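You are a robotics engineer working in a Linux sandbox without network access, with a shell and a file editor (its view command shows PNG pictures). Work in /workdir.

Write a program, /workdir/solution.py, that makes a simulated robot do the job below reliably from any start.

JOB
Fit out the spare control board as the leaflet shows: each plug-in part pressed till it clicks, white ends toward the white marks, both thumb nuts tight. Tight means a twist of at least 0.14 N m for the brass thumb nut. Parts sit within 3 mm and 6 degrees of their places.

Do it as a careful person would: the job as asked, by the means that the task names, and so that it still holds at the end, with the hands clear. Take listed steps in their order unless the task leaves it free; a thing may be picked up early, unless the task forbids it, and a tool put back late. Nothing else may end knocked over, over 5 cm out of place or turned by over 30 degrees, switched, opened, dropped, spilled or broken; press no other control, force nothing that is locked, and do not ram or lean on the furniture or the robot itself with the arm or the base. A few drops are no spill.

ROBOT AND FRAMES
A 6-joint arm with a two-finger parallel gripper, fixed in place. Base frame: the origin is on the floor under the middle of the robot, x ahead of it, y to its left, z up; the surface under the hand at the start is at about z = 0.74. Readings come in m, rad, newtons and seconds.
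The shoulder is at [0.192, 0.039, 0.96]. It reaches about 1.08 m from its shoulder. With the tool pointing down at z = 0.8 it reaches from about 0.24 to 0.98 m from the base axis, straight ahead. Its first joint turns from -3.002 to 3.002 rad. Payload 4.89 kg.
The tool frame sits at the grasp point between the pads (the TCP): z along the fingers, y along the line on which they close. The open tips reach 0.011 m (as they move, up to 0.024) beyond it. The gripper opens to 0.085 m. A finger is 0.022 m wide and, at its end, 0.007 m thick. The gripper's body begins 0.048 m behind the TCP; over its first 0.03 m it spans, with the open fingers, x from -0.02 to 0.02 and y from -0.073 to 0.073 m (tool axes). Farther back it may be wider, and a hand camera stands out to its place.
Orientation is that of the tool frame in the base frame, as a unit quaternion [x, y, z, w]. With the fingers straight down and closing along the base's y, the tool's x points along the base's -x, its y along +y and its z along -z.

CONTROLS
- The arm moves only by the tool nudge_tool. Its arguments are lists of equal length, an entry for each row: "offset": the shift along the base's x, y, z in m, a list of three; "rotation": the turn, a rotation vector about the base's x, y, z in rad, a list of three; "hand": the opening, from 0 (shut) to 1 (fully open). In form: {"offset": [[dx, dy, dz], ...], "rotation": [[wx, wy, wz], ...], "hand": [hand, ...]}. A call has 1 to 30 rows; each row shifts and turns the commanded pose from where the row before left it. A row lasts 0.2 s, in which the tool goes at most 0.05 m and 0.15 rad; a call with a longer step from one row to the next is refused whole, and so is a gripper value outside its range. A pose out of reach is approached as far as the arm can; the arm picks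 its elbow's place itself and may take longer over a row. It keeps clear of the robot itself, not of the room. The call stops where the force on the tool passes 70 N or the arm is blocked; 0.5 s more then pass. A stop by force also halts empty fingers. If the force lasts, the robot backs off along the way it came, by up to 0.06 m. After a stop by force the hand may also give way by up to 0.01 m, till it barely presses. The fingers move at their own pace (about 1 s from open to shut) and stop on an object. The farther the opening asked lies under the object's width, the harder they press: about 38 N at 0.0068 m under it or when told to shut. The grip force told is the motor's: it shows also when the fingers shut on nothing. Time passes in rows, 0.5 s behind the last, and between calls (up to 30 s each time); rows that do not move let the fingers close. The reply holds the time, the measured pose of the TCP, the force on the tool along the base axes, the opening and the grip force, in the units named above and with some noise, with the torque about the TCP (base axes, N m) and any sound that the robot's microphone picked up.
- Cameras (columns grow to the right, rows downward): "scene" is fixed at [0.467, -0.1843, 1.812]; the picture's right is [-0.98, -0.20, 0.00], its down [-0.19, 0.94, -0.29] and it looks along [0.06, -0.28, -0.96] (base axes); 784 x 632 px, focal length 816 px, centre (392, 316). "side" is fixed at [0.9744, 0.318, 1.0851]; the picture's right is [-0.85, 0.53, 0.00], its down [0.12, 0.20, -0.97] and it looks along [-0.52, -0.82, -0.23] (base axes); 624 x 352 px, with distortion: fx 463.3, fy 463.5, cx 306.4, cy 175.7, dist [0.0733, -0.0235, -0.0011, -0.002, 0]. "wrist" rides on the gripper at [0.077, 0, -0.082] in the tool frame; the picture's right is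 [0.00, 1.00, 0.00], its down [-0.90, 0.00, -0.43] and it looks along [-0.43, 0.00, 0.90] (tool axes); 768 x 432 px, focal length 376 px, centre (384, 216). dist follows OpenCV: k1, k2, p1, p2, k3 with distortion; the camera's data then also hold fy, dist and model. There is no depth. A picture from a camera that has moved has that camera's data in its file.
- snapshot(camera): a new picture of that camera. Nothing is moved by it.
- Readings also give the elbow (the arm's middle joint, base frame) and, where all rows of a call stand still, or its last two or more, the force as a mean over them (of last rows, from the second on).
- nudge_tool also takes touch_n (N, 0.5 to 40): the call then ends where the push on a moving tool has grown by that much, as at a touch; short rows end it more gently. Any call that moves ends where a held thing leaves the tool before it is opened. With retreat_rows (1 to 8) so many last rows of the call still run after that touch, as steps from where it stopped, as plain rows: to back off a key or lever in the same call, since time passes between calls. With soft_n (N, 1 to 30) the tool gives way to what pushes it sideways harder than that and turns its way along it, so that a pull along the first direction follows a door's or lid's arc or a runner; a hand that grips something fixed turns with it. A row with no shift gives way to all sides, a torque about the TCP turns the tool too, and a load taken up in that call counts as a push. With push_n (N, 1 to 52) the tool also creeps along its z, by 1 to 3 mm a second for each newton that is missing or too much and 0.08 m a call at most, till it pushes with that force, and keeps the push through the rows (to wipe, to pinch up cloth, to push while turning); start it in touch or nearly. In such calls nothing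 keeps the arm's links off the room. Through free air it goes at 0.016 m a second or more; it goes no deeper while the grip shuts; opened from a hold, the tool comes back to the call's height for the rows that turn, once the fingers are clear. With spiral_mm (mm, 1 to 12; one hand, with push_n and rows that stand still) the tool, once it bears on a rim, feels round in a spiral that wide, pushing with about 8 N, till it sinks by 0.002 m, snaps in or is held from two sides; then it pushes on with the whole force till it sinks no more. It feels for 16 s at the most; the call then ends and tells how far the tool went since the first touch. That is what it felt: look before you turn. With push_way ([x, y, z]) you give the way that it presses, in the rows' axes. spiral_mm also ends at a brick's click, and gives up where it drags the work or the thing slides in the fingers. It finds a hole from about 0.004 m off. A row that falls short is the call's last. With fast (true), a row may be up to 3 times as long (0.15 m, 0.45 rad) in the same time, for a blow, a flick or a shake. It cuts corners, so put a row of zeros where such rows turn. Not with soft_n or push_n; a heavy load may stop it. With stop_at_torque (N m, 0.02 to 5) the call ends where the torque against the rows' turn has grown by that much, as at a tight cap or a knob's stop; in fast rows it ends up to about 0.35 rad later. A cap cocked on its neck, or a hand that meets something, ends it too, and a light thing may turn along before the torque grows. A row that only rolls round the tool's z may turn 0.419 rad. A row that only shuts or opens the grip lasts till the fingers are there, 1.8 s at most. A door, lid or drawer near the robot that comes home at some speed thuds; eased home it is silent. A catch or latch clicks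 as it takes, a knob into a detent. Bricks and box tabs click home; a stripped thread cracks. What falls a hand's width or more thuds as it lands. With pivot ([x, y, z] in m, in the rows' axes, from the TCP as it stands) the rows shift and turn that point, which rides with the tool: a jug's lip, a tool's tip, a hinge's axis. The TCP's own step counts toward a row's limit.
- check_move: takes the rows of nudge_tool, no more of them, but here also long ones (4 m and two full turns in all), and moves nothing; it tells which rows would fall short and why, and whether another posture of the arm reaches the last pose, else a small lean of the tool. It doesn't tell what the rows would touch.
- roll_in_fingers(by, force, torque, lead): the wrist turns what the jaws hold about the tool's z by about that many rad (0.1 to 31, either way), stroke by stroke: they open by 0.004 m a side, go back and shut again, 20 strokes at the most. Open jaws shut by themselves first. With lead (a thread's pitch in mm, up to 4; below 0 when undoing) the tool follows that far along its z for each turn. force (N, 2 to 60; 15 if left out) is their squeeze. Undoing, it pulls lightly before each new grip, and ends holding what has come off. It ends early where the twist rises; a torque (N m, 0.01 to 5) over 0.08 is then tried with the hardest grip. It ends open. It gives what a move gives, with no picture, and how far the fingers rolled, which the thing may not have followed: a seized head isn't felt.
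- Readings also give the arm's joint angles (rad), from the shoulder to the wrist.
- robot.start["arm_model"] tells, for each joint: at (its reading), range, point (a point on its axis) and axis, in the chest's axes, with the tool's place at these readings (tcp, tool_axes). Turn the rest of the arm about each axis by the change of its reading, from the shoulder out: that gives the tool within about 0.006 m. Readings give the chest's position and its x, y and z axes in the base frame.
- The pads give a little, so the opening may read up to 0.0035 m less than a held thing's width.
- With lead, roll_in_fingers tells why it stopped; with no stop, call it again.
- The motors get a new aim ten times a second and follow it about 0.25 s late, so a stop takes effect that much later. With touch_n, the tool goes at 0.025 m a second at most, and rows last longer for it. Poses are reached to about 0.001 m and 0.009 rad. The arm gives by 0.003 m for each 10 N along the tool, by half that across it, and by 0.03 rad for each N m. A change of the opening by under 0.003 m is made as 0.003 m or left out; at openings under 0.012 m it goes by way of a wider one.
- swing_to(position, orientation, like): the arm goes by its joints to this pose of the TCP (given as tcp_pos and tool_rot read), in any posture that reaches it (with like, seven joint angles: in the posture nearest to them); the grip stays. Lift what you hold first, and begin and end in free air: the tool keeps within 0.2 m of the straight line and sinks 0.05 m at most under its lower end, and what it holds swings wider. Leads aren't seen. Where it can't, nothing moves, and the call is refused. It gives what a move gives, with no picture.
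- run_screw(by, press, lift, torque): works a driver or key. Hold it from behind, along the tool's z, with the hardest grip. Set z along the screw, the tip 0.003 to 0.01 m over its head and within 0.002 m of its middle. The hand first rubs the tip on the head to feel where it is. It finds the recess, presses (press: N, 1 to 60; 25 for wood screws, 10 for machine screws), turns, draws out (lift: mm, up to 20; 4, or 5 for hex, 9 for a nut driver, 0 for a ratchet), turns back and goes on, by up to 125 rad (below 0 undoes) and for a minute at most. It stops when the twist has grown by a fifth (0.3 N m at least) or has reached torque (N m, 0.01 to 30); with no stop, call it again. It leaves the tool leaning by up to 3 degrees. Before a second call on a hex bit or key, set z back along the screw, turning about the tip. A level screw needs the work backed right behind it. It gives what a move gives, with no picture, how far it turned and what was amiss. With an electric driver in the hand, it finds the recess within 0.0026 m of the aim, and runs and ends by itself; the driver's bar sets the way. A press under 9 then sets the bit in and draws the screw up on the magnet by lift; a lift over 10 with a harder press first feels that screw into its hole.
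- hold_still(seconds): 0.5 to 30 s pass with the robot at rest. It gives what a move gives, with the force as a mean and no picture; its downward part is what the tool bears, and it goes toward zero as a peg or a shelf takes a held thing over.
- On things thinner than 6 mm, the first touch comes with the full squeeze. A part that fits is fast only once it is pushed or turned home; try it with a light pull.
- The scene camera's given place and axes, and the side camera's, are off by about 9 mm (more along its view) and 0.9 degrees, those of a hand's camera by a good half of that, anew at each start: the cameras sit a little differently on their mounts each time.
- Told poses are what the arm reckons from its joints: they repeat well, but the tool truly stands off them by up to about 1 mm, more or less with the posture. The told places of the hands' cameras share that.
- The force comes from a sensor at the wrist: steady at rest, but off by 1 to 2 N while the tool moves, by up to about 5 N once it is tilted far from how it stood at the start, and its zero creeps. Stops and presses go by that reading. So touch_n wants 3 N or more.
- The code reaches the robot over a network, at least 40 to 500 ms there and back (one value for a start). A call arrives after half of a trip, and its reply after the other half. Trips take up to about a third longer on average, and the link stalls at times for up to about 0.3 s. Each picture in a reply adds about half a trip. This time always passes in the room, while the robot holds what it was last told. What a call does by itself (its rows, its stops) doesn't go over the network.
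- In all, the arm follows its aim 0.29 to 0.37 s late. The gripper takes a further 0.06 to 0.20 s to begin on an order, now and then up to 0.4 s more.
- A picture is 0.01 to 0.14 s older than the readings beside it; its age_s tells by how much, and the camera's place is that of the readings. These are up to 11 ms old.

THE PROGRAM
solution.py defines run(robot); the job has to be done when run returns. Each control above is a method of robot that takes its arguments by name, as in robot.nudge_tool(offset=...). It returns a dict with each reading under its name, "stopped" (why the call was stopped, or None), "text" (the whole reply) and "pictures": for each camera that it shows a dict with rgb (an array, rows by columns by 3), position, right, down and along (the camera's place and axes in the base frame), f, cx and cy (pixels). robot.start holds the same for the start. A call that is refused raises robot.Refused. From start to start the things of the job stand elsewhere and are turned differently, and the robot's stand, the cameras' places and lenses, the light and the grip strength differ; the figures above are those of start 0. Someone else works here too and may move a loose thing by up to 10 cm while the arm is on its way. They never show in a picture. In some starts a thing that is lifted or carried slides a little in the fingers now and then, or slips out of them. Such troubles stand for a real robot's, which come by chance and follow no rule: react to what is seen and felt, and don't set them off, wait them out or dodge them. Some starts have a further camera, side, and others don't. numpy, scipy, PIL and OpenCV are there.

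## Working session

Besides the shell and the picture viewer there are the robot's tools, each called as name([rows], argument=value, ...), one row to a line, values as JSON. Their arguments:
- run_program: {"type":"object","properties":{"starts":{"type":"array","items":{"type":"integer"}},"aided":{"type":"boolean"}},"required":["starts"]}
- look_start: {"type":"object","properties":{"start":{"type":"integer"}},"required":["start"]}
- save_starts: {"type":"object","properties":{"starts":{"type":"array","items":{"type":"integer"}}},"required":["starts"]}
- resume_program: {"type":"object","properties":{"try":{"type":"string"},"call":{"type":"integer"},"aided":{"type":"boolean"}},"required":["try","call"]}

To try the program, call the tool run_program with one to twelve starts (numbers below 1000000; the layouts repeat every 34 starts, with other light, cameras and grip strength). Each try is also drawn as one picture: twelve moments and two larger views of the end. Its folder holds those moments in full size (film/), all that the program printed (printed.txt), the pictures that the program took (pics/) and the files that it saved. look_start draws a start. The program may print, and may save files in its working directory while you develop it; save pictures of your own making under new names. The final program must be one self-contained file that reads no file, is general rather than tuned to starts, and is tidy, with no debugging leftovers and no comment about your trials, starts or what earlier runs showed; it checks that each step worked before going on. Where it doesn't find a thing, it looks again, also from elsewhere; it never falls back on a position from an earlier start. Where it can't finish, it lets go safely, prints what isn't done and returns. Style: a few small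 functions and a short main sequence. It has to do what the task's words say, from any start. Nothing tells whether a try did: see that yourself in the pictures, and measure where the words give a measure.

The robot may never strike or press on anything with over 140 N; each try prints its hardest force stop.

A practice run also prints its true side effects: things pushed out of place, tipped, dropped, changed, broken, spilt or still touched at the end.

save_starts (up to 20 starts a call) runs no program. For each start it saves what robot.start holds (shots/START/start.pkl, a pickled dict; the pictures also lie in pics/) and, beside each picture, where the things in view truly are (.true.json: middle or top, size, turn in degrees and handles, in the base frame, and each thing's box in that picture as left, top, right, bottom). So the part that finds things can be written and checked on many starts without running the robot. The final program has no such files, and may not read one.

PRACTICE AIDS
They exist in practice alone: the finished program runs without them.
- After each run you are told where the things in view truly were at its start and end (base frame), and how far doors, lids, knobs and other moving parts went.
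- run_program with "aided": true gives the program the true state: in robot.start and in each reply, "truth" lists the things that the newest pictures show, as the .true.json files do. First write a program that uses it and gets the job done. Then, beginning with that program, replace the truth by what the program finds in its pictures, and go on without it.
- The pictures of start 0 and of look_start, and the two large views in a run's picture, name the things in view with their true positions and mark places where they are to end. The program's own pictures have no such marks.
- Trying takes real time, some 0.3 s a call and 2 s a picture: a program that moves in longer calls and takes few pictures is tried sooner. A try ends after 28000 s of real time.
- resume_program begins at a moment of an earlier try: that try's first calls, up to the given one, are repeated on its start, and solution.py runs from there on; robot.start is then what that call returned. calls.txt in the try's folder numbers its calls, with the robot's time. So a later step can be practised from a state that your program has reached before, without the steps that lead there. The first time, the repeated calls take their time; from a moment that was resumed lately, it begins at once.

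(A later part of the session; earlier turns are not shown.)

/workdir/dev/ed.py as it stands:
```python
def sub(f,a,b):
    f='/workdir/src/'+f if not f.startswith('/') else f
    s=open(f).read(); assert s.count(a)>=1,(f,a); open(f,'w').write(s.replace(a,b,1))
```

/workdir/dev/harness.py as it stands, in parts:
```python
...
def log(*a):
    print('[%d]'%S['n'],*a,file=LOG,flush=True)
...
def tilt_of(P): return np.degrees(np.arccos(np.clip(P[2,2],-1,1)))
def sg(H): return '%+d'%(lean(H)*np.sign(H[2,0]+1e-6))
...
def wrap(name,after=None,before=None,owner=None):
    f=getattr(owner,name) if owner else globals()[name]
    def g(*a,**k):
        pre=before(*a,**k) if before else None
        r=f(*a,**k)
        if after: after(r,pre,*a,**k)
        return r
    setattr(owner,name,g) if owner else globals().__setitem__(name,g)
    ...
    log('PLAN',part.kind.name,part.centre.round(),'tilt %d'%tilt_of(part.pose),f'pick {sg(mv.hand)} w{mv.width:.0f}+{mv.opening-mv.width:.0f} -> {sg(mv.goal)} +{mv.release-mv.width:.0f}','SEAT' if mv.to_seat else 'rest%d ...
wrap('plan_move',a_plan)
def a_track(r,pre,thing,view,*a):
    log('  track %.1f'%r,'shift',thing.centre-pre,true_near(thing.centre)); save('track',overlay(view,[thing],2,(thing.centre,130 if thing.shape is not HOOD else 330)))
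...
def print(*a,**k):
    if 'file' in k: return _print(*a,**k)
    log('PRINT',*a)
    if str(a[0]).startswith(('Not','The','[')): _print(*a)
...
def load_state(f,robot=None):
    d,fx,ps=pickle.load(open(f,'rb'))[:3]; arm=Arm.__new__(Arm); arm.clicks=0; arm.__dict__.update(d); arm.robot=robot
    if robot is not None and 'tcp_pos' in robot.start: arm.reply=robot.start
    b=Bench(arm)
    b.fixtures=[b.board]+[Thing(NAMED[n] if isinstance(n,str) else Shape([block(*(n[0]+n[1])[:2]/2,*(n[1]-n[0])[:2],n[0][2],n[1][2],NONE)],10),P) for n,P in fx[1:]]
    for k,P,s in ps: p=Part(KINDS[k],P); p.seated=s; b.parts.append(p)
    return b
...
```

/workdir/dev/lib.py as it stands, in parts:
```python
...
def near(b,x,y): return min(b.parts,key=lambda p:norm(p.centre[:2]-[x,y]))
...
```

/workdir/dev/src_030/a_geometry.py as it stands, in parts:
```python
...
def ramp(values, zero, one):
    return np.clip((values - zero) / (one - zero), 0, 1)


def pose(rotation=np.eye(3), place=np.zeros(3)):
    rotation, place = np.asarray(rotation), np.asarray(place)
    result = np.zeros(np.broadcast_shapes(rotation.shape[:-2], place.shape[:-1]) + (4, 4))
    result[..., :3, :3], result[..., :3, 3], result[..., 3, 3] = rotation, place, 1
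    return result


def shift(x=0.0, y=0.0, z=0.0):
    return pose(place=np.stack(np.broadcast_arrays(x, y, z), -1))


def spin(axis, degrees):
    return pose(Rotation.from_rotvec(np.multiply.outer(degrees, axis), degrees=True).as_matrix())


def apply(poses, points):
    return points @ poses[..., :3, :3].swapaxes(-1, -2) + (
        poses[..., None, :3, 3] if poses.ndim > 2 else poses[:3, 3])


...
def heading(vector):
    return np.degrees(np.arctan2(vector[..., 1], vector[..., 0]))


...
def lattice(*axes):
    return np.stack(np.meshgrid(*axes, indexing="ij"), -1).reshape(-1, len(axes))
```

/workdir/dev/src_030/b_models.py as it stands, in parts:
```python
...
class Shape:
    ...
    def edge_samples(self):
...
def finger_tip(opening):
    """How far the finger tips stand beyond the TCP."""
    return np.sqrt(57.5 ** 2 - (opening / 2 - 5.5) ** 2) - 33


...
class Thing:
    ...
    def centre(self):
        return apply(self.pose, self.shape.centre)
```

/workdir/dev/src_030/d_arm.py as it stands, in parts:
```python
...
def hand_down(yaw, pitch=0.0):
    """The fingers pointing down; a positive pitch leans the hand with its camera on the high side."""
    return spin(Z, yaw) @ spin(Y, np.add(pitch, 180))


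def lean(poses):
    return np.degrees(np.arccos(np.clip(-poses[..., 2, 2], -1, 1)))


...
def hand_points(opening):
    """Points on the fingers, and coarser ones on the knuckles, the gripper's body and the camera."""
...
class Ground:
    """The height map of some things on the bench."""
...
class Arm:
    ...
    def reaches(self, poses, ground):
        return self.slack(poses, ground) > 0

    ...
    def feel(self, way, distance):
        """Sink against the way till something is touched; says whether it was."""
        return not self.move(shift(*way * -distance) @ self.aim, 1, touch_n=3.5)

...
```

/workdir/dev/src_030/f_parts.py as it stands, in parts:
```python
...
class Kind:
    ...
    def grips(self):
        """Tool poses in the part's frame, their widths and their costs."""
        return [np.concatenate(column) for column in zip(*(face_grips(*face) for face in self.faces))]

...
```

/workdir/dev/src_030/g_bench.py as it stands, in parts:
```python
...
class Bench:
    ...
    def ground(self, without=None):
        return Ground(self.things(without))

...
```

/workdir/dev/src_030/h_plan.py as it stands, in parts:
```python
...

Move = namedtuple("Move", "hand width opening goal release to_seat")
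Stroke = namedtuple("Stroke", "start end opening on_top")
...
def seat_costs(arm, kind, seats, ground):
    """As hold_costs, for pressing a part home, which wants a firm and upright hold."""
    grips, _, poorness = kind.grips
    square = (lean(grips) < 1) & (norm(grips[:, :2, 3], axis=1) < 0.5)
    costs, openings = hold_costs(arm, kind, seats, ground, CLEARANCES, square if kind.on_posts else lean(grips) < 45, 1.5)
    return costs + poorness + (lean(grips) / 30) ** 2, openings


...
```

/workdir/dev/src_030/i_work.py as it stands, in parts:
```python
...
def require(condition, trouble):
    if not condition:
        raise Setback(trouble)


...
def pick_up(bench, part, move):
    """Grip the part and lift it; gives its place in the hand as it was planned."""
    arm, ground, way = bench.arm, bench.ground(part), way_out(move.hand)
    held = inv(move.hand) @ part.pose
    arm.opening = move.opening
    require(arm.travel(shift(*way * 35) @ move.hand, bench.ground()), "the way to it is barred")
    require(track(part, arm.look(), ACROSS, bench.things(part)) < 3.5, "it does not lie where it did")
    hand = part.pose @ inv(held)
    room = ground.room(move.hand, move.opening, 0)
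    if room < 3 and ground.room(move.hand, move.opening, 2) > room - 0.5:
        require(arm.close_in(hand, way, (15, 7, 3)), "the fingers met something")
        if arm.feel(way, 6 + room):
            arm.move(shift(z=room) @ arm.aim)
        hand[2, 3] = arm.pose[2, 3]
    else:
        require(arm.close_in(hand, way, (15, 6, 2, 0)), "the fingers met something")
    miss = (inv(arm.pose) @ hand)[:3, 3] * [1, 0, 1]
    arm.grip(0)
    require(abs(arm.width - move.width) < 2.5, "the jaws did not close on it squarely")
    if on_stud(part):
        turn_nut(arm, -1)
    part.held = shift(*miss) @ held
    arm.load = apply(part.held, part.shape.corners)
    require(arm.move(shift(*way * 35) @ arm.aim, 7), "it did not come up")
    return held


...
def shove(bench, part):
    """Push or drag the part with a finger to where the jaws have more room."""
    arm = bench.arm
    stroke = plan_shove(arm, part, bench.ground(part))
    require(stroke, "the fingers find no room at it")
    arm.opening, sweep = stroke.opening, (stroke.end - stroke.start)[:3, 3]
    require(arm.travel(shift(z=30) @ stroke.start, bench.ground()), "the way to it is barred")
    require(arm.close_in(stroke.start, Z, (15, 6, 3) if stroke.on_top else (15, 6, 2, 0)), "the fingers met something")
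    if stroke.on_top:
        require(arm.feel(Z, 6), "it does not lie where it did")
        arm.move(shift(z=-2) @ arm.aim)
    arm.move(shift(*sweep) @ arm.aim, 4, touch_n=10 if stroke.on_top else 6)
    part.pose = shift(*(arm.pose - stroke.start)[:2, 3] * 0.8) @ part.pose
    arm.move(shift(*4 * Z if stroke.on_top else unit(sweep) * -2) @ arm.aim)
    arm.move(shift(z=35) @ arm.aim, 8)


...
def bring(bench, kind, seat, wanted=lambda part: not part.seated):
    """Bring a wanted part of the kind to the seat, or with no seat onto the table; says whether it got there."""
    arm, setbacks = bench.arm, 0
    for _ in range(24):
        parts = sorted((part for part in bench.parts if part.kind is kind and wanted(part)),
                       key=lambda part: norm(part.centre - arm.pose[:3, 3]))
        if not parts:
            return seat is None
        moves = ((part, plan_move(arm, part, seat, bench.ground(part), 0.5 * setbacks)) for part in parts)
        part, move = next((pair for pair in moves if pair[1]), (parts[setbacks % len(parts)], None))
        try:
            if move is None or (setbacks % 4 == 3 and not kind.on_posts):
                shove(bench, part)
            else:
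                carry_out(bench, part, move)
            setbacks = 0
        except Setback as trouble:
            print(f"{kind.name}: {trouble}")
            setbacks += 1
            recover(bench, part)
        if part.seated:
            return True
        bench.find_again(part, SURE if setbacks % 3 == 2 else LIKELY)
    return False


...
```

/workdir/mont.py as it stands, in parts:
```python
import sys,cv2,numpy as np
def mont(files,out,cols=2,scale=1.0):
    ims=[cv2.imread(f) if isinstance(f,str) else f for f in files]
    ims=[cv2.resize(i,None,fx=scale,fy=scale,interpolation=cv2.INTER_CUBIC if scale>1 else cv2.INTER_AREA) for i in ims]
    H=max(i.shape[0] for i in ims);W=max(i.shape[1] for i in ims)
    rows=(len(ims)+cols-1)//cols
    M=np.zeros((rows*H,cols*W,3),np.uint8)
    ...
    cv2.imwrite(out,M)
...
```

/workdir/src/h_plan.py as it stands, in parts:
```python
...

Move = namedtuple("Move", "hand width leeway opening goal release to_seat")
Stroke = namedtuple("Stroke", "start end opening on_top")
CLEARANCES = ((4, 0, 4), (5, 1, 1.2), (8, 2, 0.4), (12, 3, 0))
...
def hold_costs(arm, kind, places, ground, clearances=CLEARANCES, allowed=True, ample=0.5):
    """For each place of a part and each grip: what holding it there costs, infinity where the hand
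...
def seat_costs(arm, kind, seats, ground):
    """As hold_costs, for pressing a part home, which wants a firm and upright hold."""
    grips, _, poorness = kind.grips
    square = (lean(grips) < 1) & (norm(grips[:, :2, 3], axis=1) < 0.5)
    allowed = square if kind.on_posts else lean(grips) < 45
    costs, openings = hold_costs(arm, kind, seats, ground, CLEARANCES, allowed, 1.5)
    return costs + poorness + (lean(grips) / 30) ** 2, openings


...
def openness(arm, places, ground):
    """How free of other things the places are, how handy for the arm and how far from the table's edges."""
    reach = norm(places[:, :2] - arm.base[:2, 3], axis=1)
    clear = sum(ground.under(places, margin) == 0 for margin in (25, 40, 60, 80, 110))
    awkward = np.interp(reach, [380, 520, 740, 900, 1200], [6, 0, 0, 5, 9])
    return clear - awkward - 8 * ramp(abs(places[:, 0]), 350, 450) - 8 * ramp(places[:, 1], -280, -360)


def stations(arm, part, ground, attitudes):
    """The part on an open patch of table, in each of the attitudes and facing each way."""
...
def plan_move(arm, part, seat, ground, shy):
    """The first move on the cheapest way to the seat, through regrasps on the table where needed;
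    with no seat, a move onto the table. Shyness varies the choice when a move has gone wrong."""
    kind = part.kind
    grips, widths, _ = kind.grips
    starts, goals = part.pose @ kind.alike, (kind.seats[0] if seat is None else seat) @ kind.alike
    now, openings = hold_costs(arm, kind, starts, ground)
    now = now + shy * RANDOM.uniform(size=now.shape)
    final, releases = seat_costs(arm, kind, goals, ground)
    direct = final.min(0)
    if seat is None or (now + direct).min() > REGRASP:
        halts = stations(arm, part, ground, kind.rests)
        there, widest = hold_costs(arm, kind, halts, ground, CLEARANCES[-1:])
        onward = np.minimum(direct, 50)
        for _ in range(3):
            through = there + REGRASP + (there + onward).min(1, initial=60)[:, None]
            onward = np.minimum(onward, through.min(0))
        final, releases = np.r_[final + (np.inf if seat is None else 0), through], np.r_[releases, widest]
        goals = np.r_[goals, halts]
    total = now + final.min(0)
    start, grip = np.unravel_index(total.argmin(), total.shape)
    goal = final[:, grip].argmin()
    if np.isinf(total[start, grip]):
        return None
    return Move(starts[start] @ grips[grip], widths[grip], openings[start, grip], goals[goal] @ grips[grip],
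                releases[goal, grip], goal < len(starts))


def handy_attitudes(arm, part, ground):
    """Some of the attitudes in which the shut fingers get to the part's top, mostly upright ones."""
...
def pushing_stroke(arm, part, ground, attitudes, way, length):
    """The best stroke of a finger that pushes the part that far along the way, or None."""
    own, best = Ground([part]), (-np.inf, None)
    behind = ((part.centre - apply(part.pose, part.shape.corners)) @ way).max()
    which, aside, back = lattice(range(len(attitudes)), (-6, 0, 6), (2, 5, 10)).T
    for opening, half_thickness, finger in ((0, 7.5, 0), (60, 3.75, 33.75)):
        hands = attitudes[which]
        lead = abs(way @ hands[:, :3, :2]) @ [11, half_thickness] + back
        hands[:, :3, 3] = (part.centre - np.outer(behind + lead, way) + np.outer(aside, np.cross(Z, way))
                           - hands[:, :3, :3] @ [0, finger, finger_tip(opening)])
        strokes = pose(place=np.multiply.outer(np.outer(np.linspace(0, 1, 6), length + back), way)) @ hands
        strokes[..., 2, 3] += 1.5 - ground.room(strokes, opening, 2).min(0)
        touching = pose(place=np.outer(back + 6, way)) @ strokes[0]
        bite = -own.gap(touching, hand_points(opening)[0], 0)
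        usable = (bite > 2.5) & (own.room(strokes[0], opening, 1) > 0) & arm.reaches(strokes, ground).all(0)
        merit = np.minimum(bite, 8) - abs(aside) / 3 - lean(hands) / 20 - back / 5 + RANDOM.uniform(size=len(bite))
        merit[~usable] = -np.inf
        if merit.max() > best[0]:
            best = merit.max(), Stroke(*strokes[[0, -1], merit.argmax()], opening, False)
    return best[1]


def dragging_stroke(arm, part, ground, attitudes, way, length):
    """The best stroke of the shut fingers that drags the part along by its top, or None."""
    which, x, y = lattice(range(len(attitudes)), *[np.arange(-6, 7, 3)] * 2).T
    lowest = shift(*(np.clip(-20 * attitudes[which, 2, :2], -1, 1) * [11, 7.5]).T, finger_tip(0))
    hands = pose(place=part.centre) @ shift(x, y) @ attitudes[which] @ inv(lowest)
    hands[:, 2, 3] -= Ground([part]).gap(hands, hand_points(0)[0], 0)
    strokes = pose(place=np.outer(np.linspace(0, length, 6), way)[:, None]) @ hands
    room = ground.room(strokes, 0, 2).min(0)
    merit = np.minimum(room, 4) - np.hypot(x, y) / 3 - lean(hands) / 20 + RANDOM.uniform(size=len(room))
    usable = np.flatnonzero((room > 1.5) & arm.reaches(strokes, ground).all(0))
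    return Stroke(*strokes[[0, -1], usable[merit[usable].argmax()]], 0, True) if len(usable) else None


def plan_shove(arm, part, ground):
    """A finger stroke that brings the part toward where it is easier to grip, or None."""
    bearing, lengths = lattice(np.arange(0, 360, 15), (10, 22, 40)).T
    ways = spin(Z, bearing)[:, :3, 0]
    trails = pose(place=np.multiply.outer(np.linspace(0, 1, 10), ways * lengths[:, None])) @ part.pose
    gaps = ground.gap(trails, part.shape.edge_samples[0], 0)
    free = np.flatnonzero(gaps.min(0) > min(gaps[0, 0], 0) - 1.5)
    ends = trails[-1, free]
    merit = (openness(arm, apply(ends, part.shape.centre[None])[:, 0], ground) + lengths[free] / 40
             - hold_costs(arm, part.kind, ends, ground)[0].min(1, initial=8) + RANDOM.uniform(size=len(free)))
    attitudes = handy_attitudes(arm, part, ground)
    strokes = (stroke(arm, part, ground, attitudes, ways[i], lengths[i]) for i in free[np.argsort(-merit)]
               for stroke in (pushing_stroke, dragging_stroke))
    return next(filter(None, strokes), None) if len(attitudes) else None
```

```bash
cd /workdir; cp dev/src_030/h_plan.py src/h_plan.py; cat > /tmp/e.py <<'E'
exec(open('/workdir/dev/ed.py').read())
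sub('h_plan.py','''Move = namedtuple("Move", "hand width opening goal release to_seat")''','''Move = namedtuple("Move", "hand width leeway opening goal release to_seat")''')
sub('h_plan.py','''    costs, openings = hold_costs(arm, kind, seats, ground, CLEARANCES, square if kind.on_posts else lean(grips) < 45, 1.5)
''','''    allowed = square if kind.on_posts else lean(grips) < 45
    costs, openings = hold_costs(arm, kind, seats, ground, CLEARANCES, allowed, 1.5)
''')
sub('h_plan.py','[6, 0, 0, 5, 9]','[6, 0, 0, 5, 25]')
sub('h_plan.py','''    return Move(starts[start] @ grips[grip], widths[grip], openings[start, grip], goals[goal] @ grips[grip],
                releases[goal, grip], goal < len(starts))
''','''    return Move(starts[start] @ grips[grip], widths[grip], 2.5, openings[start, grip], goals[goal] @ grips[grip],
                releases[goal, grip], goal < len(starts))


def on_tiptoe(attitudes):
    """The attitudes as poses of the shut hand whose fingertips are lowest at the origin."""
    return attitudes @ inv(shift(*(np.clip(-20 * attitudes[:, 2, :2], -1, 1) * [11, 7.5]).T, finger_tip(0)))


def pinches(arm, shape, places, ground):
    """For each place of a part: hands that take it across its middle by whatever the jaws meet, and
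    their costs, infinity where they do not fit or reach. Also gives their opening."""
    attitudes = on_tiptoe(hand_down(*lattice(np.arange(0, 360, 10), np.arange(-60, 61, 10)).T))
    hands, opening = pose(place=apply(places, shape.centre[None])) @ attitudes, min(2 * shape.radius + 8, 85)
    widths = np.ptp(apply(places, shape.corners) @ attitudes[:, :3, 1].T, axis=1)
    room = np.minimum(ground.room(hands, opening, 2), ground.room(hands, 0, 0))
    hands[..., 2, 3] -= np.clip(room - 1.5, 0, 5)
    slack = np.minimum(arm.slack(hands, ground), arm.slack(shift(z=50) @ hands, ground))
    costs = widths / 10 + (lean(hands) / 75) ** 2 + ramp(room, 5, 0) + 0.5 * ramp(slack, 0.15, 0)
    return hands, np.where((room > 0.5) & (slack > 0) & (widths < opening - 6), costs, np.inf), opening


def plan_pinch(arm, part, ground, shy):
    """For a part whose faces the jaws cannot get at: a move that takes it askew onto the table, or None."""
    (hands,), (costs,), opening = pinches(arm, part.shape, part.pose[None], ground)
    best = (costs + shy * RANDOM.uniform(size=len(costs))).argmin()
    if np.isinf(costs[best]):
        return None
    goals = stations(arm, part, ground, part.pose[None]) @ inv(part.pose) @ hands[best]
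    ease = np.minimum(100 * arm.slack(goals, ground), 30) + np.minimum(ground.room(goals, opening, 3), 0)
    return Move(hands[best], opening / 2, opening / 2 - 3, opening, goals[ease.argmax()], opening, False)
''')
sub('h_plan.py','''    lowest = shift(*(np.clip(-20 * attitudes[which, 2, :2], -1, 1) * [11, 7.5]).T, finger_tip(0))
    hands = pose(place=part.centre) @ shift(x, y) @ attitudes[which] @ inv(lowest)
''','''    hands = pose(place=part.centre) @ shift(x, y) @ on_tiptoe(attitudes)[which]
''')
s=open('/workdir/src/h_plan.py').read()
s=s[:s.index('def plan_shove')]+'''def plan_shove(arm, part, ground):
    """A finger stroke that brings the part toward where it is easier to grip, or None.
    A drag is trusted the less, the more the hand has to lean."""
    bearing, lengths = lattice(np.arange(0, 360, 15), (10, 22, 40)).T
    ways = spin(Z, bearing)[:, :3, 0]
    trails = pose(place=np.multiply.outer(np.linspace(0, 1, 10), ways * lengths[:, None])) @ part.pose
    gaps = ground.gap(trails, part.shape.edge_samples[0], 0)
    free = np.flatnonzero(gaps.min(0) > min(gaps[0, 0], 0) - 1.5)
    ends, attitudes = trails[-1, free], handy_attitudes(arm, part, ground)
    if not len(free) or not len(attitudes):
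        return None
    merit = (openness(arm, apply(ends, part.shape.centre[None])[:, 0], ground) + lengths[free] / 40
             - pinches(arm, part.shape, ends, ground)[1].min(1, initial=10) + RANDOM.uniform(size=len(free)))
    doubts = {pushing_stroke: 0, dragging_stroke: lean(attitudes).min() / 4}
    options = sorted(product(range(len(free)), doubts), key=lambda option: doubts[option[1]] - merit[option[0]])
    strokes = (stroke(arm, part, ground, attitudes, ways[free[i]], lengths[free[i]]) for i, stroke in options)
    return next(filter(None, strokes), None)
'''
open('/workdir/src/h_plan.py','w').write(s)
sub('i_work.py','abs(arm.width - move.width) < 2.5','abs(arm.width - move.width) < move.leeway')
sub('i_work.py','require(arm.feel(Z, 6), "it does not lie','require(arm.feel(Z, 9), "it does not lie')
sub('i_work.py','''        moves = ((part, plan_move(arm, part, seat, bench.ground(part), 0.5 * setbacks)) for part in parts)
        part, move = next((pair for pair in moves if pair[1]), (parts[setbacks % len(parts)], None))
''','''        moves = ((part, plan_move(arm, part, seat, bench.ground(part), 0.5 * setbacks)) for part in parts)
        part, move = next((pair for pair in moves if pair[1]), (parts[setbacks % len(parts)], None))
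        move = move or plan_pinch(arm, part, bench.ground(part), 0.5 * setbacks)
''')
sub('/workdir/dev/harness.py',"wrap('plan_move',a_plan)","wrap('plan_move',a_plan)\nwrap('plan_pinch',lambda mv,p,arm,part,g,shy:log('PINCH',mv and (sg(mv.hand),'axis',(inv(part.pose)@mv.hand)[:3,1]*10,'goal',(mv.goal@inv(mv.hand)@part.pose)[:2,3])))")
E
python3 /tmp/e.py; cat > dev/t18.py <<'E'
exec(open('/workdir/dev/lib.py').read())
for run,n,x,y in [('029_start25',388,-287,186),('029_start25',433,-300,200),('029_start25',523,-300,200),('027_start25',445,-238,230),('029_start29',547,378,37),('029_start28',582,0,0),('026_start30',361,-250,277),('022_start24',435,-278,195),('022_start11',352,-268,214),('025_start24',755,150,27),('026_start20',578,136,80),('027_start0',454,167,37),('027_start13',476,144,-68),('027_start26',532,140,-51),('022_start8',493,139,80),('022_start19',543,121,99),('027_start15',333,-165,-77)]:
    b=load_state(run,n); part=min((p for p in b.parts if not p.seated),key=lambda p:norm(p.centre[:2]-[x,y])); g=b.ground(part)
    t=time.time(); mv=plan_pinch(b.arm,part,g,0); t1=time.time(); r=plan_shove(b.arm,part,g)
    print(run,n,part.kind.name,part.centre.round(),'tilt %d'%tilt_of(part.pose),'reach %.0f'%norm((part.centre-b.arm.base[:3,3])[:2]))
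    print('     pinch',mv and (sg(mv.hand),(inv(part.pose)@mv.hand)[:3,1],'tipz %.1f'%apply(mv.hand,hand_points(20)[0])[:,2].min(),sg(mv.goal)),'%.1fs'%(t1-t),' shove',r and ('lean %d'%lean(r[0]),(r[1]-r[0])[:2,3].round(),r[2],r[3]),'%.1fs'%(time.time()-t1))
E
python3 dev/t18.py
```

```text
029_start25 388 stepper driver [-287.  186.    8.] tilt 95 reach 1010
     pinch ('-29', array([ 0.1 , -0.04,  0.99]), 'tipz 3.3', '-29') 0.2s  shove ('lean 28', array([ 35., -35.]), 0, False) 0.4s
029_start25 433 stepper driver [-348.  245.    8.] tilt 96 reach 1091
     pinch None 0.0s  shove ('lean 41', array([-12.,  -3.]), 0, False) 1.2s
029_start25 523 stepper driver [-327.  252.    8.] tilt 96 reach 1087
     pinch None 0.0s  shove ('lean 41', array([-23.,  -6.]), 0, False) 1.1s
027_start25 445 stepper driver [-238.  230.    8.] tilt 95 reach 1027
     pinch None 0.0s  shove ('lean 45', array([-20., -35.]), 0, True) 1.0s
029_start29 547 red fuse [378.  37.   2.] tilt 87 reach 645
     pinch ('+29', array([ 0.01, -0.99,  0.14]), 'tipz 1.4', '+29') 0.1s  shove ('lean 36', array([-23.,  -6.]), 60, False) 0.4s
029_start28 582 yellow fuse [ 99. -37.  19.] tilt 118 reach 621
     pinch ('-29', array([0.01, 1.  , 0.01]), 'tipz 17.6', '-29') 0.1s  shove ('lean 8', array([ -0., -40.]), 0, True) 0.2s
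026_start30 361 stepper driver [-250.  277.    8.] tilt 96 reach 1037
     pinch None 0.0s  shove ('lean 51', array([-12., -43.]), 0, False) 0.5s
022_start24 435 stepper driver [-278.  195.    8.] tilt 96 reach 1042
     pinch ('+39', array([-0.04, -0.91, -0.41]), 'tipz 3.3', '+39') 0.1s  shove ('lean 34', array([ 12., -43.]), 0, False) 0.4s
022_start11 352 stepper driver [-268.  214.    8.] tilt 96 reach 1005
     pinch ('-20', array([ 0.1 , -0.  ,  0.99]), 'tipz 3.3', '-20') 0.1s  shove ('lean 12', array([ 11., -41.]), 60, False) 0.4s
025_start24 755 blue fuse [151.  27.   3.] tilt 87 reach 676
     pinch None 0.0s  shove ('lean 4', array([10., 39.]), 0, True) 0.3s
026_start20 578 blue fuse [136.  81.  11.] tilt 108 reach 705
     pinch ('+9', array([ 0.45,  0.75, -0.49]), 'tipz 5.5', '+9') 0.1s  shove ('lean 0', array([-11.,  41.]), 0, False) 0.3s
027_start0 454 red fuse [167.  37.   2.] tilt 87 reach 816
     pinch ('-9', array([0.05, 0.02, 1.  ]), 'tipz 1.4', '-9') 0.1s  shove ('lean 0', array([  0., -42.]), 0, False) 0.3s
027_start13 476 blue fuse [144. -68.   2.] tilt 87 reach 574
     pinch ('-9', array([-0.05, -0.01, -1.  ]), 'tipz 1.4', '-9') 0.1s  shove ('lean 3', array([22.,  0.]), 0, True) 0.3s
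027_start26 532 yellow fuse [140. -51.   9.] tilt 111 reach 591
     pinch ('+9', array([-0.27, -0.81, -0.53]), 'tipz 4.3', '+9') 0.1s  shove ('lean 0', array([ 35., -20.]), 0, True) 0.3s
022_start8 493 red fuse [139.  80.   8.] tilt 85 reach 793
     pinch ('-9', array([-0.04, -0.06, -1.  ]), 'tipz 3.4', '-9') 0.1s  shove ('lean 9', array([ 21., -36.]), 60, False) 0.2s
022_start19 543 blue fuse [121.  99.   2.] tilt 86 reach 728
     pinch ('+0', array([0.05, 0.06, 1.  ]), 'tipz 1.4', '+0') 0.1s  shove ('lean 4', array([-28.,  28.]), 0, True) 0.4s
027_start15 333 stepper driver [-165.  -77.    8.] tilt 95 reach 810
     pinch ('+0', array([-0.1 ,  0.04, -0.99]), 'tipz 3.3', '+0') 0.1s  shove ('lean 0', array([ 11., -41.]), 60, False) 0.2s
```

```bash
cd /workdir; cat > /tmp/t.py <<'E'
exec(open('/workdir/dev/lib.py').read())
b=load_state('027_start25',445); part=near(b,-238,230); g=b.ground(part); arm=b.arm
print('base',arm.base[:3,3],'shoulder',apply(arm.base,arm.shoulder),[t.pose[:3,3] for t in b.fixtures])
A=handy_attitudes(arm,part,g); print(len(A),np.sort(lean(A))[::10],np.sort(heading(A[:,:3,2]))[::10])
for be in range(0,360,15):
    way=spin(Z,be)[:3,0]; out=[]
    for L in (10,22,40):
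        end=pose(place=way*L)@part.pose
        m=openness(arm,apply(end,part.shape.centre[None]),g)[0]; pc=pinches(arm,part.shape,end[None],g)[1].min()
        out.append('%5.1f %4.1f %s%s'%(m,pc,'P' if pushing_stroke(arm,part,g,A,way,L) else '-','D' if dragging_stroke(arm,part,g,A,way,L) else '-'))
    print(be,' | '.join(out))
im=np.uint8(np.clip(b.ground().height,0,255)); cv2.imwrite('/workdir/tmp/g.png',cv2.applyColorMap(np.uint8(np.sqrt(im)*16-0.5*(im>0)),cv2.COLORMAP_VIRIDIS)[50:800,250:1250])
E
python3 /tmp/t.py; grep -n -E "PLAN|SHOVE|PRINT|fit " runs/027_start25/log.txt | grep -E "\[4[3-9].\]|\[5[0-3].\]" | cut -c1-170; ls runs | grep -E "start25|start59"
```

```text
base [ 190.33 -703.18 -742.21] shoulder [ 230.31 -664.35  218.05] [array([0., 0., 0.]), array([ -0.52, 174.51,   0.  ]), array([-240.1 ,   -4.73,   -0.  ]), array([279.4 ,  14.34,  -0.  ]), array([0., 0., 0.])]
100 [27.14 34.95 37.3  40.03 41.   41.79 44.1  46.3  47.55 50.66] [63.63 65.72 67.2  69.13 70.34 73.35 74.24 76.14 79.29 82.41]
0 -13.2  inf PD | -12.8  inf P- | -12.4  inf --
15 -13.3  inf PD | -13.2  inf P- | -13.0  inf --
30 -13.5  inf PD | -13.6  inf P- | -13.7  inf --
45 -13.7  inf PD | -14.0  inf P- | -14.4  inf P-
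60 -13.8  inf PD | -14.3  inf P- | -15.0  inf --
75 -13.0  inf PD | -14.6  inf P- | -15.5  inf --
90 -13.0  inf PD | -13.8  inf PD | -14.9  inf P-
105 -13.1  inf PD | -13.9  inf PD | -15.1  inf P-
120 -13.1  inf PD | -13.9  inf PD | -14.1  inf P-
135 -13.1  inf -D | -12.8  inf -D | -13.9  inf -D
150 -13.0  inf -D | -12.6  inf -D | -12.6  inf -D
165 -12.9  inf -D | -12.4  inf -D | -12.2  3.9 -D
180 -12.7  inf -D | -12.1  inf -D | -11.6  3.5 -D
195 -12.6  inf -D | -11.7  inf -D | -10.9  3.5 -D
210 -12.4  inf -D | -11.3  3.6 -D | -10.2  3.4 -D
225 -12.2  inf -D | -10.9  3.4 -D | -10.6  3.3 -D
240 -12.1  inf -D | -11.6  3.4 -D |  -9.9  3.2 -D
255 -11.9  inf -D | -11.3  inf -D | -10.4  3.2 -D
270 -11.8  inf -D | -11.1  inf -D | -10.0  4.1 -D
285 -11.8  inf PD | -12.0  inf PD | -10.8  inf -D
300 -12.8  inf PD | -12.0  inf -D | -10.8  inf -D
315 -12.8  inf PD | -12.1  inf P- | -10.9  inf --
330 -12.9  inf PD | -12.2  inf P- | -11.3  inf --
345 -13.0  inf PD | -12.5  inf P- | -11.8  inf --
124:[445]   fit stepper driver at [-238.5  229.6    8.4] tilt 95 merit 3.48 off 6 TRUE steppe d[-1.3  0.3 -0. ] tilt 96
125:[445] PLAN stepper driver [-238.5  229.6    8.4] NONE
126:[445] SHOVE stepper driver [-238.5  229.6    8.4] ('-29', array([8.5, 8.5]), 0, False)
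128:[459]   fit stepper driver at [-233.5  234.1    8.4] tilt 96 merit 3.69 off 6 TRUE steppe d[-1.3  0.7  0. ] tilt 90
129:[459] PLAN stepper driver [-233.5  234.1    8.4] NONE
130:[459] SHOVE stepper driver [-233.5  234.1    8.4] None
131:[459] PRINT stepper driver: the fingers find no room at it
132:[467]   fit stepper driver at [-233.7  234.2    8.4] tilt 96 merit 3.75 off 6 TRUE steppe d[-1.1  0.6  0. ] tilt 90
133:[467] PLAN stepper driver [-233.7  234.2    8.4] NONE
134:[467] SHOVE stepper driver [-233.7  234.2    8.4] None
135:[467] PRINT stepper driver: the fingers find no room at it
136:[475]   fit stepper driver at [-233.2  234.7    8.4] tilt 96 merit 3.74 off 6 TRUE steppe d[-1.6  0.1  0. ] tilt 90
137:[475] PLAN stepper driver [-233.2  234.7    8.4] NONE
138:[475] SHOVE stepper driver [-233.2  234.7    8.4] None
139:[475] PRINT stepper driver: the fingers find no room at it
140:[483]   fit stepper driver at [-233.8  233.9    8.4] tilt 96 merit 3.74 off 5 TRUE steppe d[-1.   0.9  0. ] tilt 90
141:[483] PLAN stepper driver [-233.8  233.9    8.4] NONE
142:[483] SHOVE stepper driver [-233.8  233.9    8.4] None
143:[483] PRINT stepper driver: the fingers find no room at it
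144:[491]   fit stepper driver at [-233.6  234.1    8.4] tilt 96 merit 3.77 off 6 TRUE steppe d[-1.2  0.7  0. ] tilt 90
145:[491] PLAN stepper driver [-233.6  234.1    8.4] NONE
146:[491] SHOVE stepper driver [-233.6  234.1    8.4] None
147:[491] PRINT stepper driver: the fingers find no room at it
148:[499]   fit stepper driver at [-233.6  234.1    8.4] tilt 96 merit 3.67 off 6 TRUE steppe d[-1.2  0.7  0. ] tilt 90
149:[499] PLAN stepper driver [-233.6  234.1    8.4] NONE
150:[499] SHOVE stepper driver [-233.6  234.1    8.4] None
151:[499] PRINT stepper driver: the fingers find no room at it
152:[507]   fit stepper driver at [-233.9  233.8    8.4] tilt 96 merit 3.67 off 6 TRUE steppe d[-0.9  1.   0. ] tilt 90
153:[507] PLAN stepper driver [-233.9  233.8    8.4] NONE
154:[507] SHOVE stepper driver [-233.9  233.8    8.4] None
155:[507] PRINT stepper driver: the fingers find no room at it
156:[515]   fit stepper driver at [-233.8  233.9    8.4] tilt 96 merit 3.65 off 6 TRUE steppe d[-1.   0.9  0. ] tilt 90
157:[515] PLAN stepper driver [-233.8  233.9    8.4] NONE
158:[515] SHOVE stepper driver [-233.8  233.9    8.4] None
159:[515] PRINT stepper driver: the fingers find no room at it
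160:[523]   fit stepper driver at [-233.3  234.5    8.4] tilt 96 merit 3.69 off 6 TRUE steppe d[-1.5  0.3  0. ] tilt 90
161:[523] PLAN stepper driver [-233.3  234.5    8.4] NONE
162:[523] SHOVE stepper driver [-233.3  234.5    8.4] None
163:[523] PRINT stepper driver: the fingers find no room at it
164:[531]   fit stepper driver at [-233.7  234.1    8.4] tilt 96 merit 3.73 off 5 TRUE steppe d[-1.1  0.7  0. ] tilt 90
165:[531] PLAN stepper driver [-233.7  234.1    8.4] NONE
166:[531] SHOVE stepper driver [-233.7  234.1    8.4] None
167:[531] PRINT stepper driver: the fingers find no room at it
168:[539]   fit stepper driver at [-233.8  234.2    8.4] tilt 96 merit 3.81 off 6 TRUE steppe d[-1.   0.6  0. ] tilt 90
169:[539] PLAN stepper driver [-233.8  234.2    8.4] NONE
170:[539] SHOVE stepper driver [-233.8  234.2    8.4] None
171:[539] PRINT stepper driver: the fingers find no room at it
027_start25
029_start25
```

View /workdir/tmp/g.png

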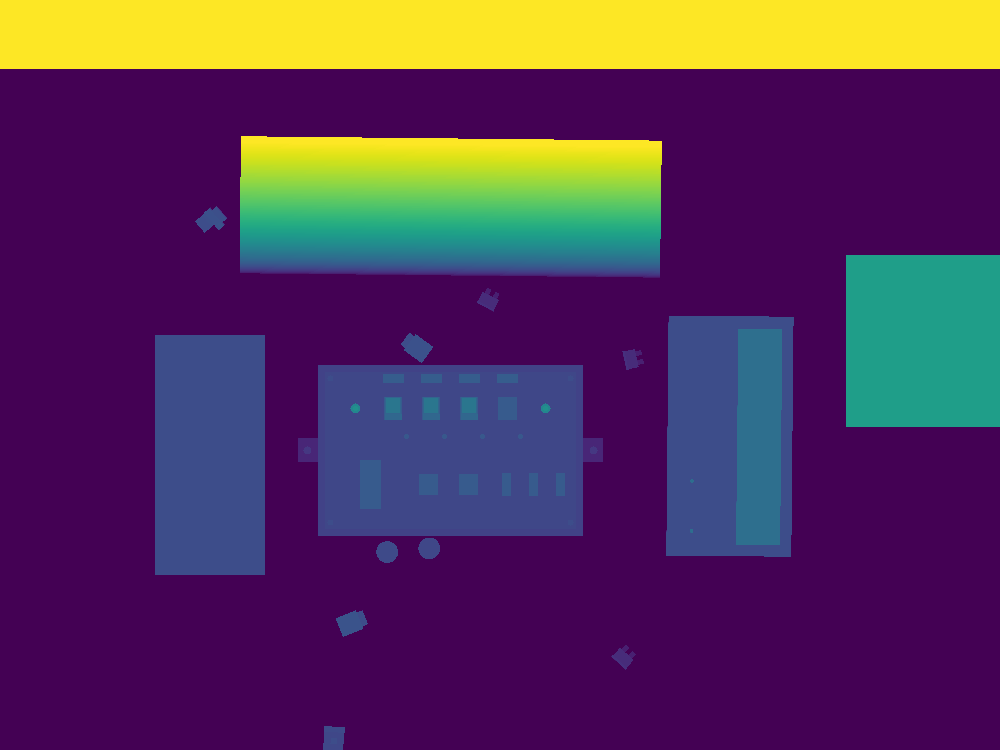

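```bash
cd /workdir; cat > /tmp/e.py <<'E'
exec(open('/workdir/dev/ed.py').read())
sub('h_plan.py','''        strokes[..., 2, 3] += 1.5 - ground.room(strokes, opening, 2).min(0)
''','''        strokes[..., 2, 3] += 1.5 - np.minimum(ground.room(strokes, opening, 2).min(0), own.room(hands, opening, 1))
''')
sub('h_plan.py','''        usable = (bite > 2.5) & (own.room(strokes[0], opening, 1) > 0) & arm.reaches(strokes, ground).all(0)
        merit = np.minimum(bite, 8) - abs(aside) / 3 - lean(hands) / 20 - back / 5 + RANDOM.uniform(size=len(bite))
''','''        depth = apply(part.pose, part.shape.corners)[:, 2].max() - Ground([]).gap(strokes[0], hand_points(opening)[0], 0)
        usable = (np.minimum(bite, depth) > 2.5) & arm.reaches(strokes, ground).all(0)
        merit = np.minimum(bite, 8) + depth / 4 - abs(aside) / 3 - lean(hands) / 20 - back / 5 + RANDOM.uniform(size=len(bite))
''')
E
python3 /tmp/e.py; python3 /tmp/t.py; python3 dev/t18.py | grep -v reach
```

```text
base [ 190.33 -703.18 -742.21] shoulder [ 230.31 -664.35  218.05] [array([0., 0., 0.]), array([ -0.52, 174.51,   0.  ]), array([-240.1 ,   -4.73,   -0.  ]), array([279.4 ,  14.34,  -0.  ]), array([0., 0., 0.])]
100 [27.14 34.95 37.3  40.03 41.   41.79 44.1  46.3  47.55 50.66] [63.63 65.72 67.2  69.13 70.34 73.35 74.24 76.14 79.29 82.41]
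0 -13.2  inf PD | -12.8  inf P- | -12.4  inf --
15 -13.3  inf PD | -13.2  inf P- | -13.0  inf --
30 -13.5  inf PD | -13.6  inf P- | -13.7  inf --
45 -13.7  inf PD | -14.0  inf P- | -14.4  inf P-
60 -13.8  inf PD | -14.3  inf P- | -15.0  inf --
75 -13.0  inf PD | -14.6  inf P- | -15.5  inf --
90 -13.0  inf PD | -13.8  inf PD | -14.9  inf P-
105 -13.1  inf PD | -13.9  inf PD | -15.1  inf P-
120 -13.1  inf PD | -13.9  inf PD | -14.1  inf P-
135 -13.1  inf -D | -12.8  inf -D | -13.9  inf -D
150 -13.0  inf -D | -12.6  inf -D | -12.6  inf -D
165 -12.9  inf -D | -12.4  inf -D | -12.2  3.9 -D
180 -12.7  inf -D | -12.1  inf -D | -11.6  3.5 -D
195 -12.6  inf -D | -11.7  inf -D | -10.9  3.5 -D
210 -12.4  inf -D | -11.3  3.6 -D | -10.2  3.4 -D
225 -12.2  inf -D | -10.9  3.4 -D | -10.6  3.3 -D
240 -12.1  inf -D | -11.6  3.4 -D |  -9.9  3.2 -D
255 -11.9  inf -D | -11.3  inf -D | -10.4  3.2 -D
270 -11.8  inf -D | -11.1  inf -D | -10.0  4.1 -D
285 -11.8  inf PD | -12.0  inf PD | -10.8  inf PD
300 -12.8  inf PD | -12.0  inf PD | -10.8  inf PD
315 -12.8  inf PD | -12.1  inf P- | -10.9  inf --
330 -12.9  inf PD | -12.2  inf P- | -11.3  inf --
345 -13.0  inf PD | -12.5  inf P- | -11.8  inf --
     pinch ('-29', array([ 0.1 , -0.04,  0.99]), 'tipz 3.3', '-29') 0.2s  shove ('lean 28', array([ 35., -35.]), 0, False) 0.5s
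     pinch None 0.0s  shove ('lean 41', array([-12.,  -3.]), 0, False) 1.7s
     pinch None 0.0s  shove ('lean 41', array([-23.,  -6.]), 0, False) 1.2s
     pinch None 0.0s  shove ('lean 43', array([  0., -50.]), 0, False) 0.6s
     pinch ('+29', array([ 0.01, -0.99,  0.14]), 'tipz 1.4', '+29') 0.1s  shove ('lean 51', array([-23.,   6.]), 60, False) 0.5s
     pinch ('-29', array([0.01, 1.  , 0.01]), 'tipz 17.6', '-29') 0.1s  shove ('lean 0', array([  0., -22.]), 0, True) 0.2s
     pinch None 0.0s  shove ('lean 39', array([-12., -43.]), 60, False) 0.5s
     pinch ('+39', array([-0.04, -0.91, -0.41]), 'tipz 3.3', '+39') 0.1s  shove ('lean 37', array([ 12., -43.]), 0, False) 0.4s
     pinch ('-20', array([ 0.1 , -0.  ,  0.99]), 'tipz 3.3', '-20') 0.1s  shove ('lean 10', array([ 21., -36.]), 60, False) 0.3s
     pinch None 0.0s  shove ('lean 0', array([10., 39.]), 0, True) 0.3s
     pinch ('+9', array([ 0.45,  0.75, -0.49]), 'tipz 5.5', '+9') 0.1s  shove ('lean 21', array([11., 41.]), 0, False) 0.2s
     pinch ('-9', array([0.05, 0.02, 1.  ]), 'tipz 1.4', '-9') 0.1s  shove ('lean 3', array([  0., -42.]), 0, False) 0.2s
     pinch ('-9', array([-0.05, -0.01, -1.  ]), 'tipz 1.4', '-9') 0.1s  shove ('lean 3', array([ 20., -35.]), 0, True) 0.3s
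     pinch ('+9', array([-0.27, -0.81, -0.53]), 'tipz 4.3', '+9') 0.1s  shove ('lean 0', array([ 35., -20.]), 0, True) 0.3s
     pinch ('-9', array([-0.04, -0.06, -1.  ]), 'tipz 3.4', '-9') 0.1s  shove ('lean 4', array([  0., -42.]), 0, False) 0.2s
     pinch ('+0', array([0.05, 0.06, 1.  ]), 'tipz 1.4', '+0') 0.1s  shove ('lean 2', array([-35.,  20.]), 0, True) 0.3s
     pinch ('+0', array([-0.1 ,  0.04, -0.99]), 'tipz 3.3', '+0') 0.1s  shove ('lean 12', array([ 22., -39.]), 60, False) 0.2s
```

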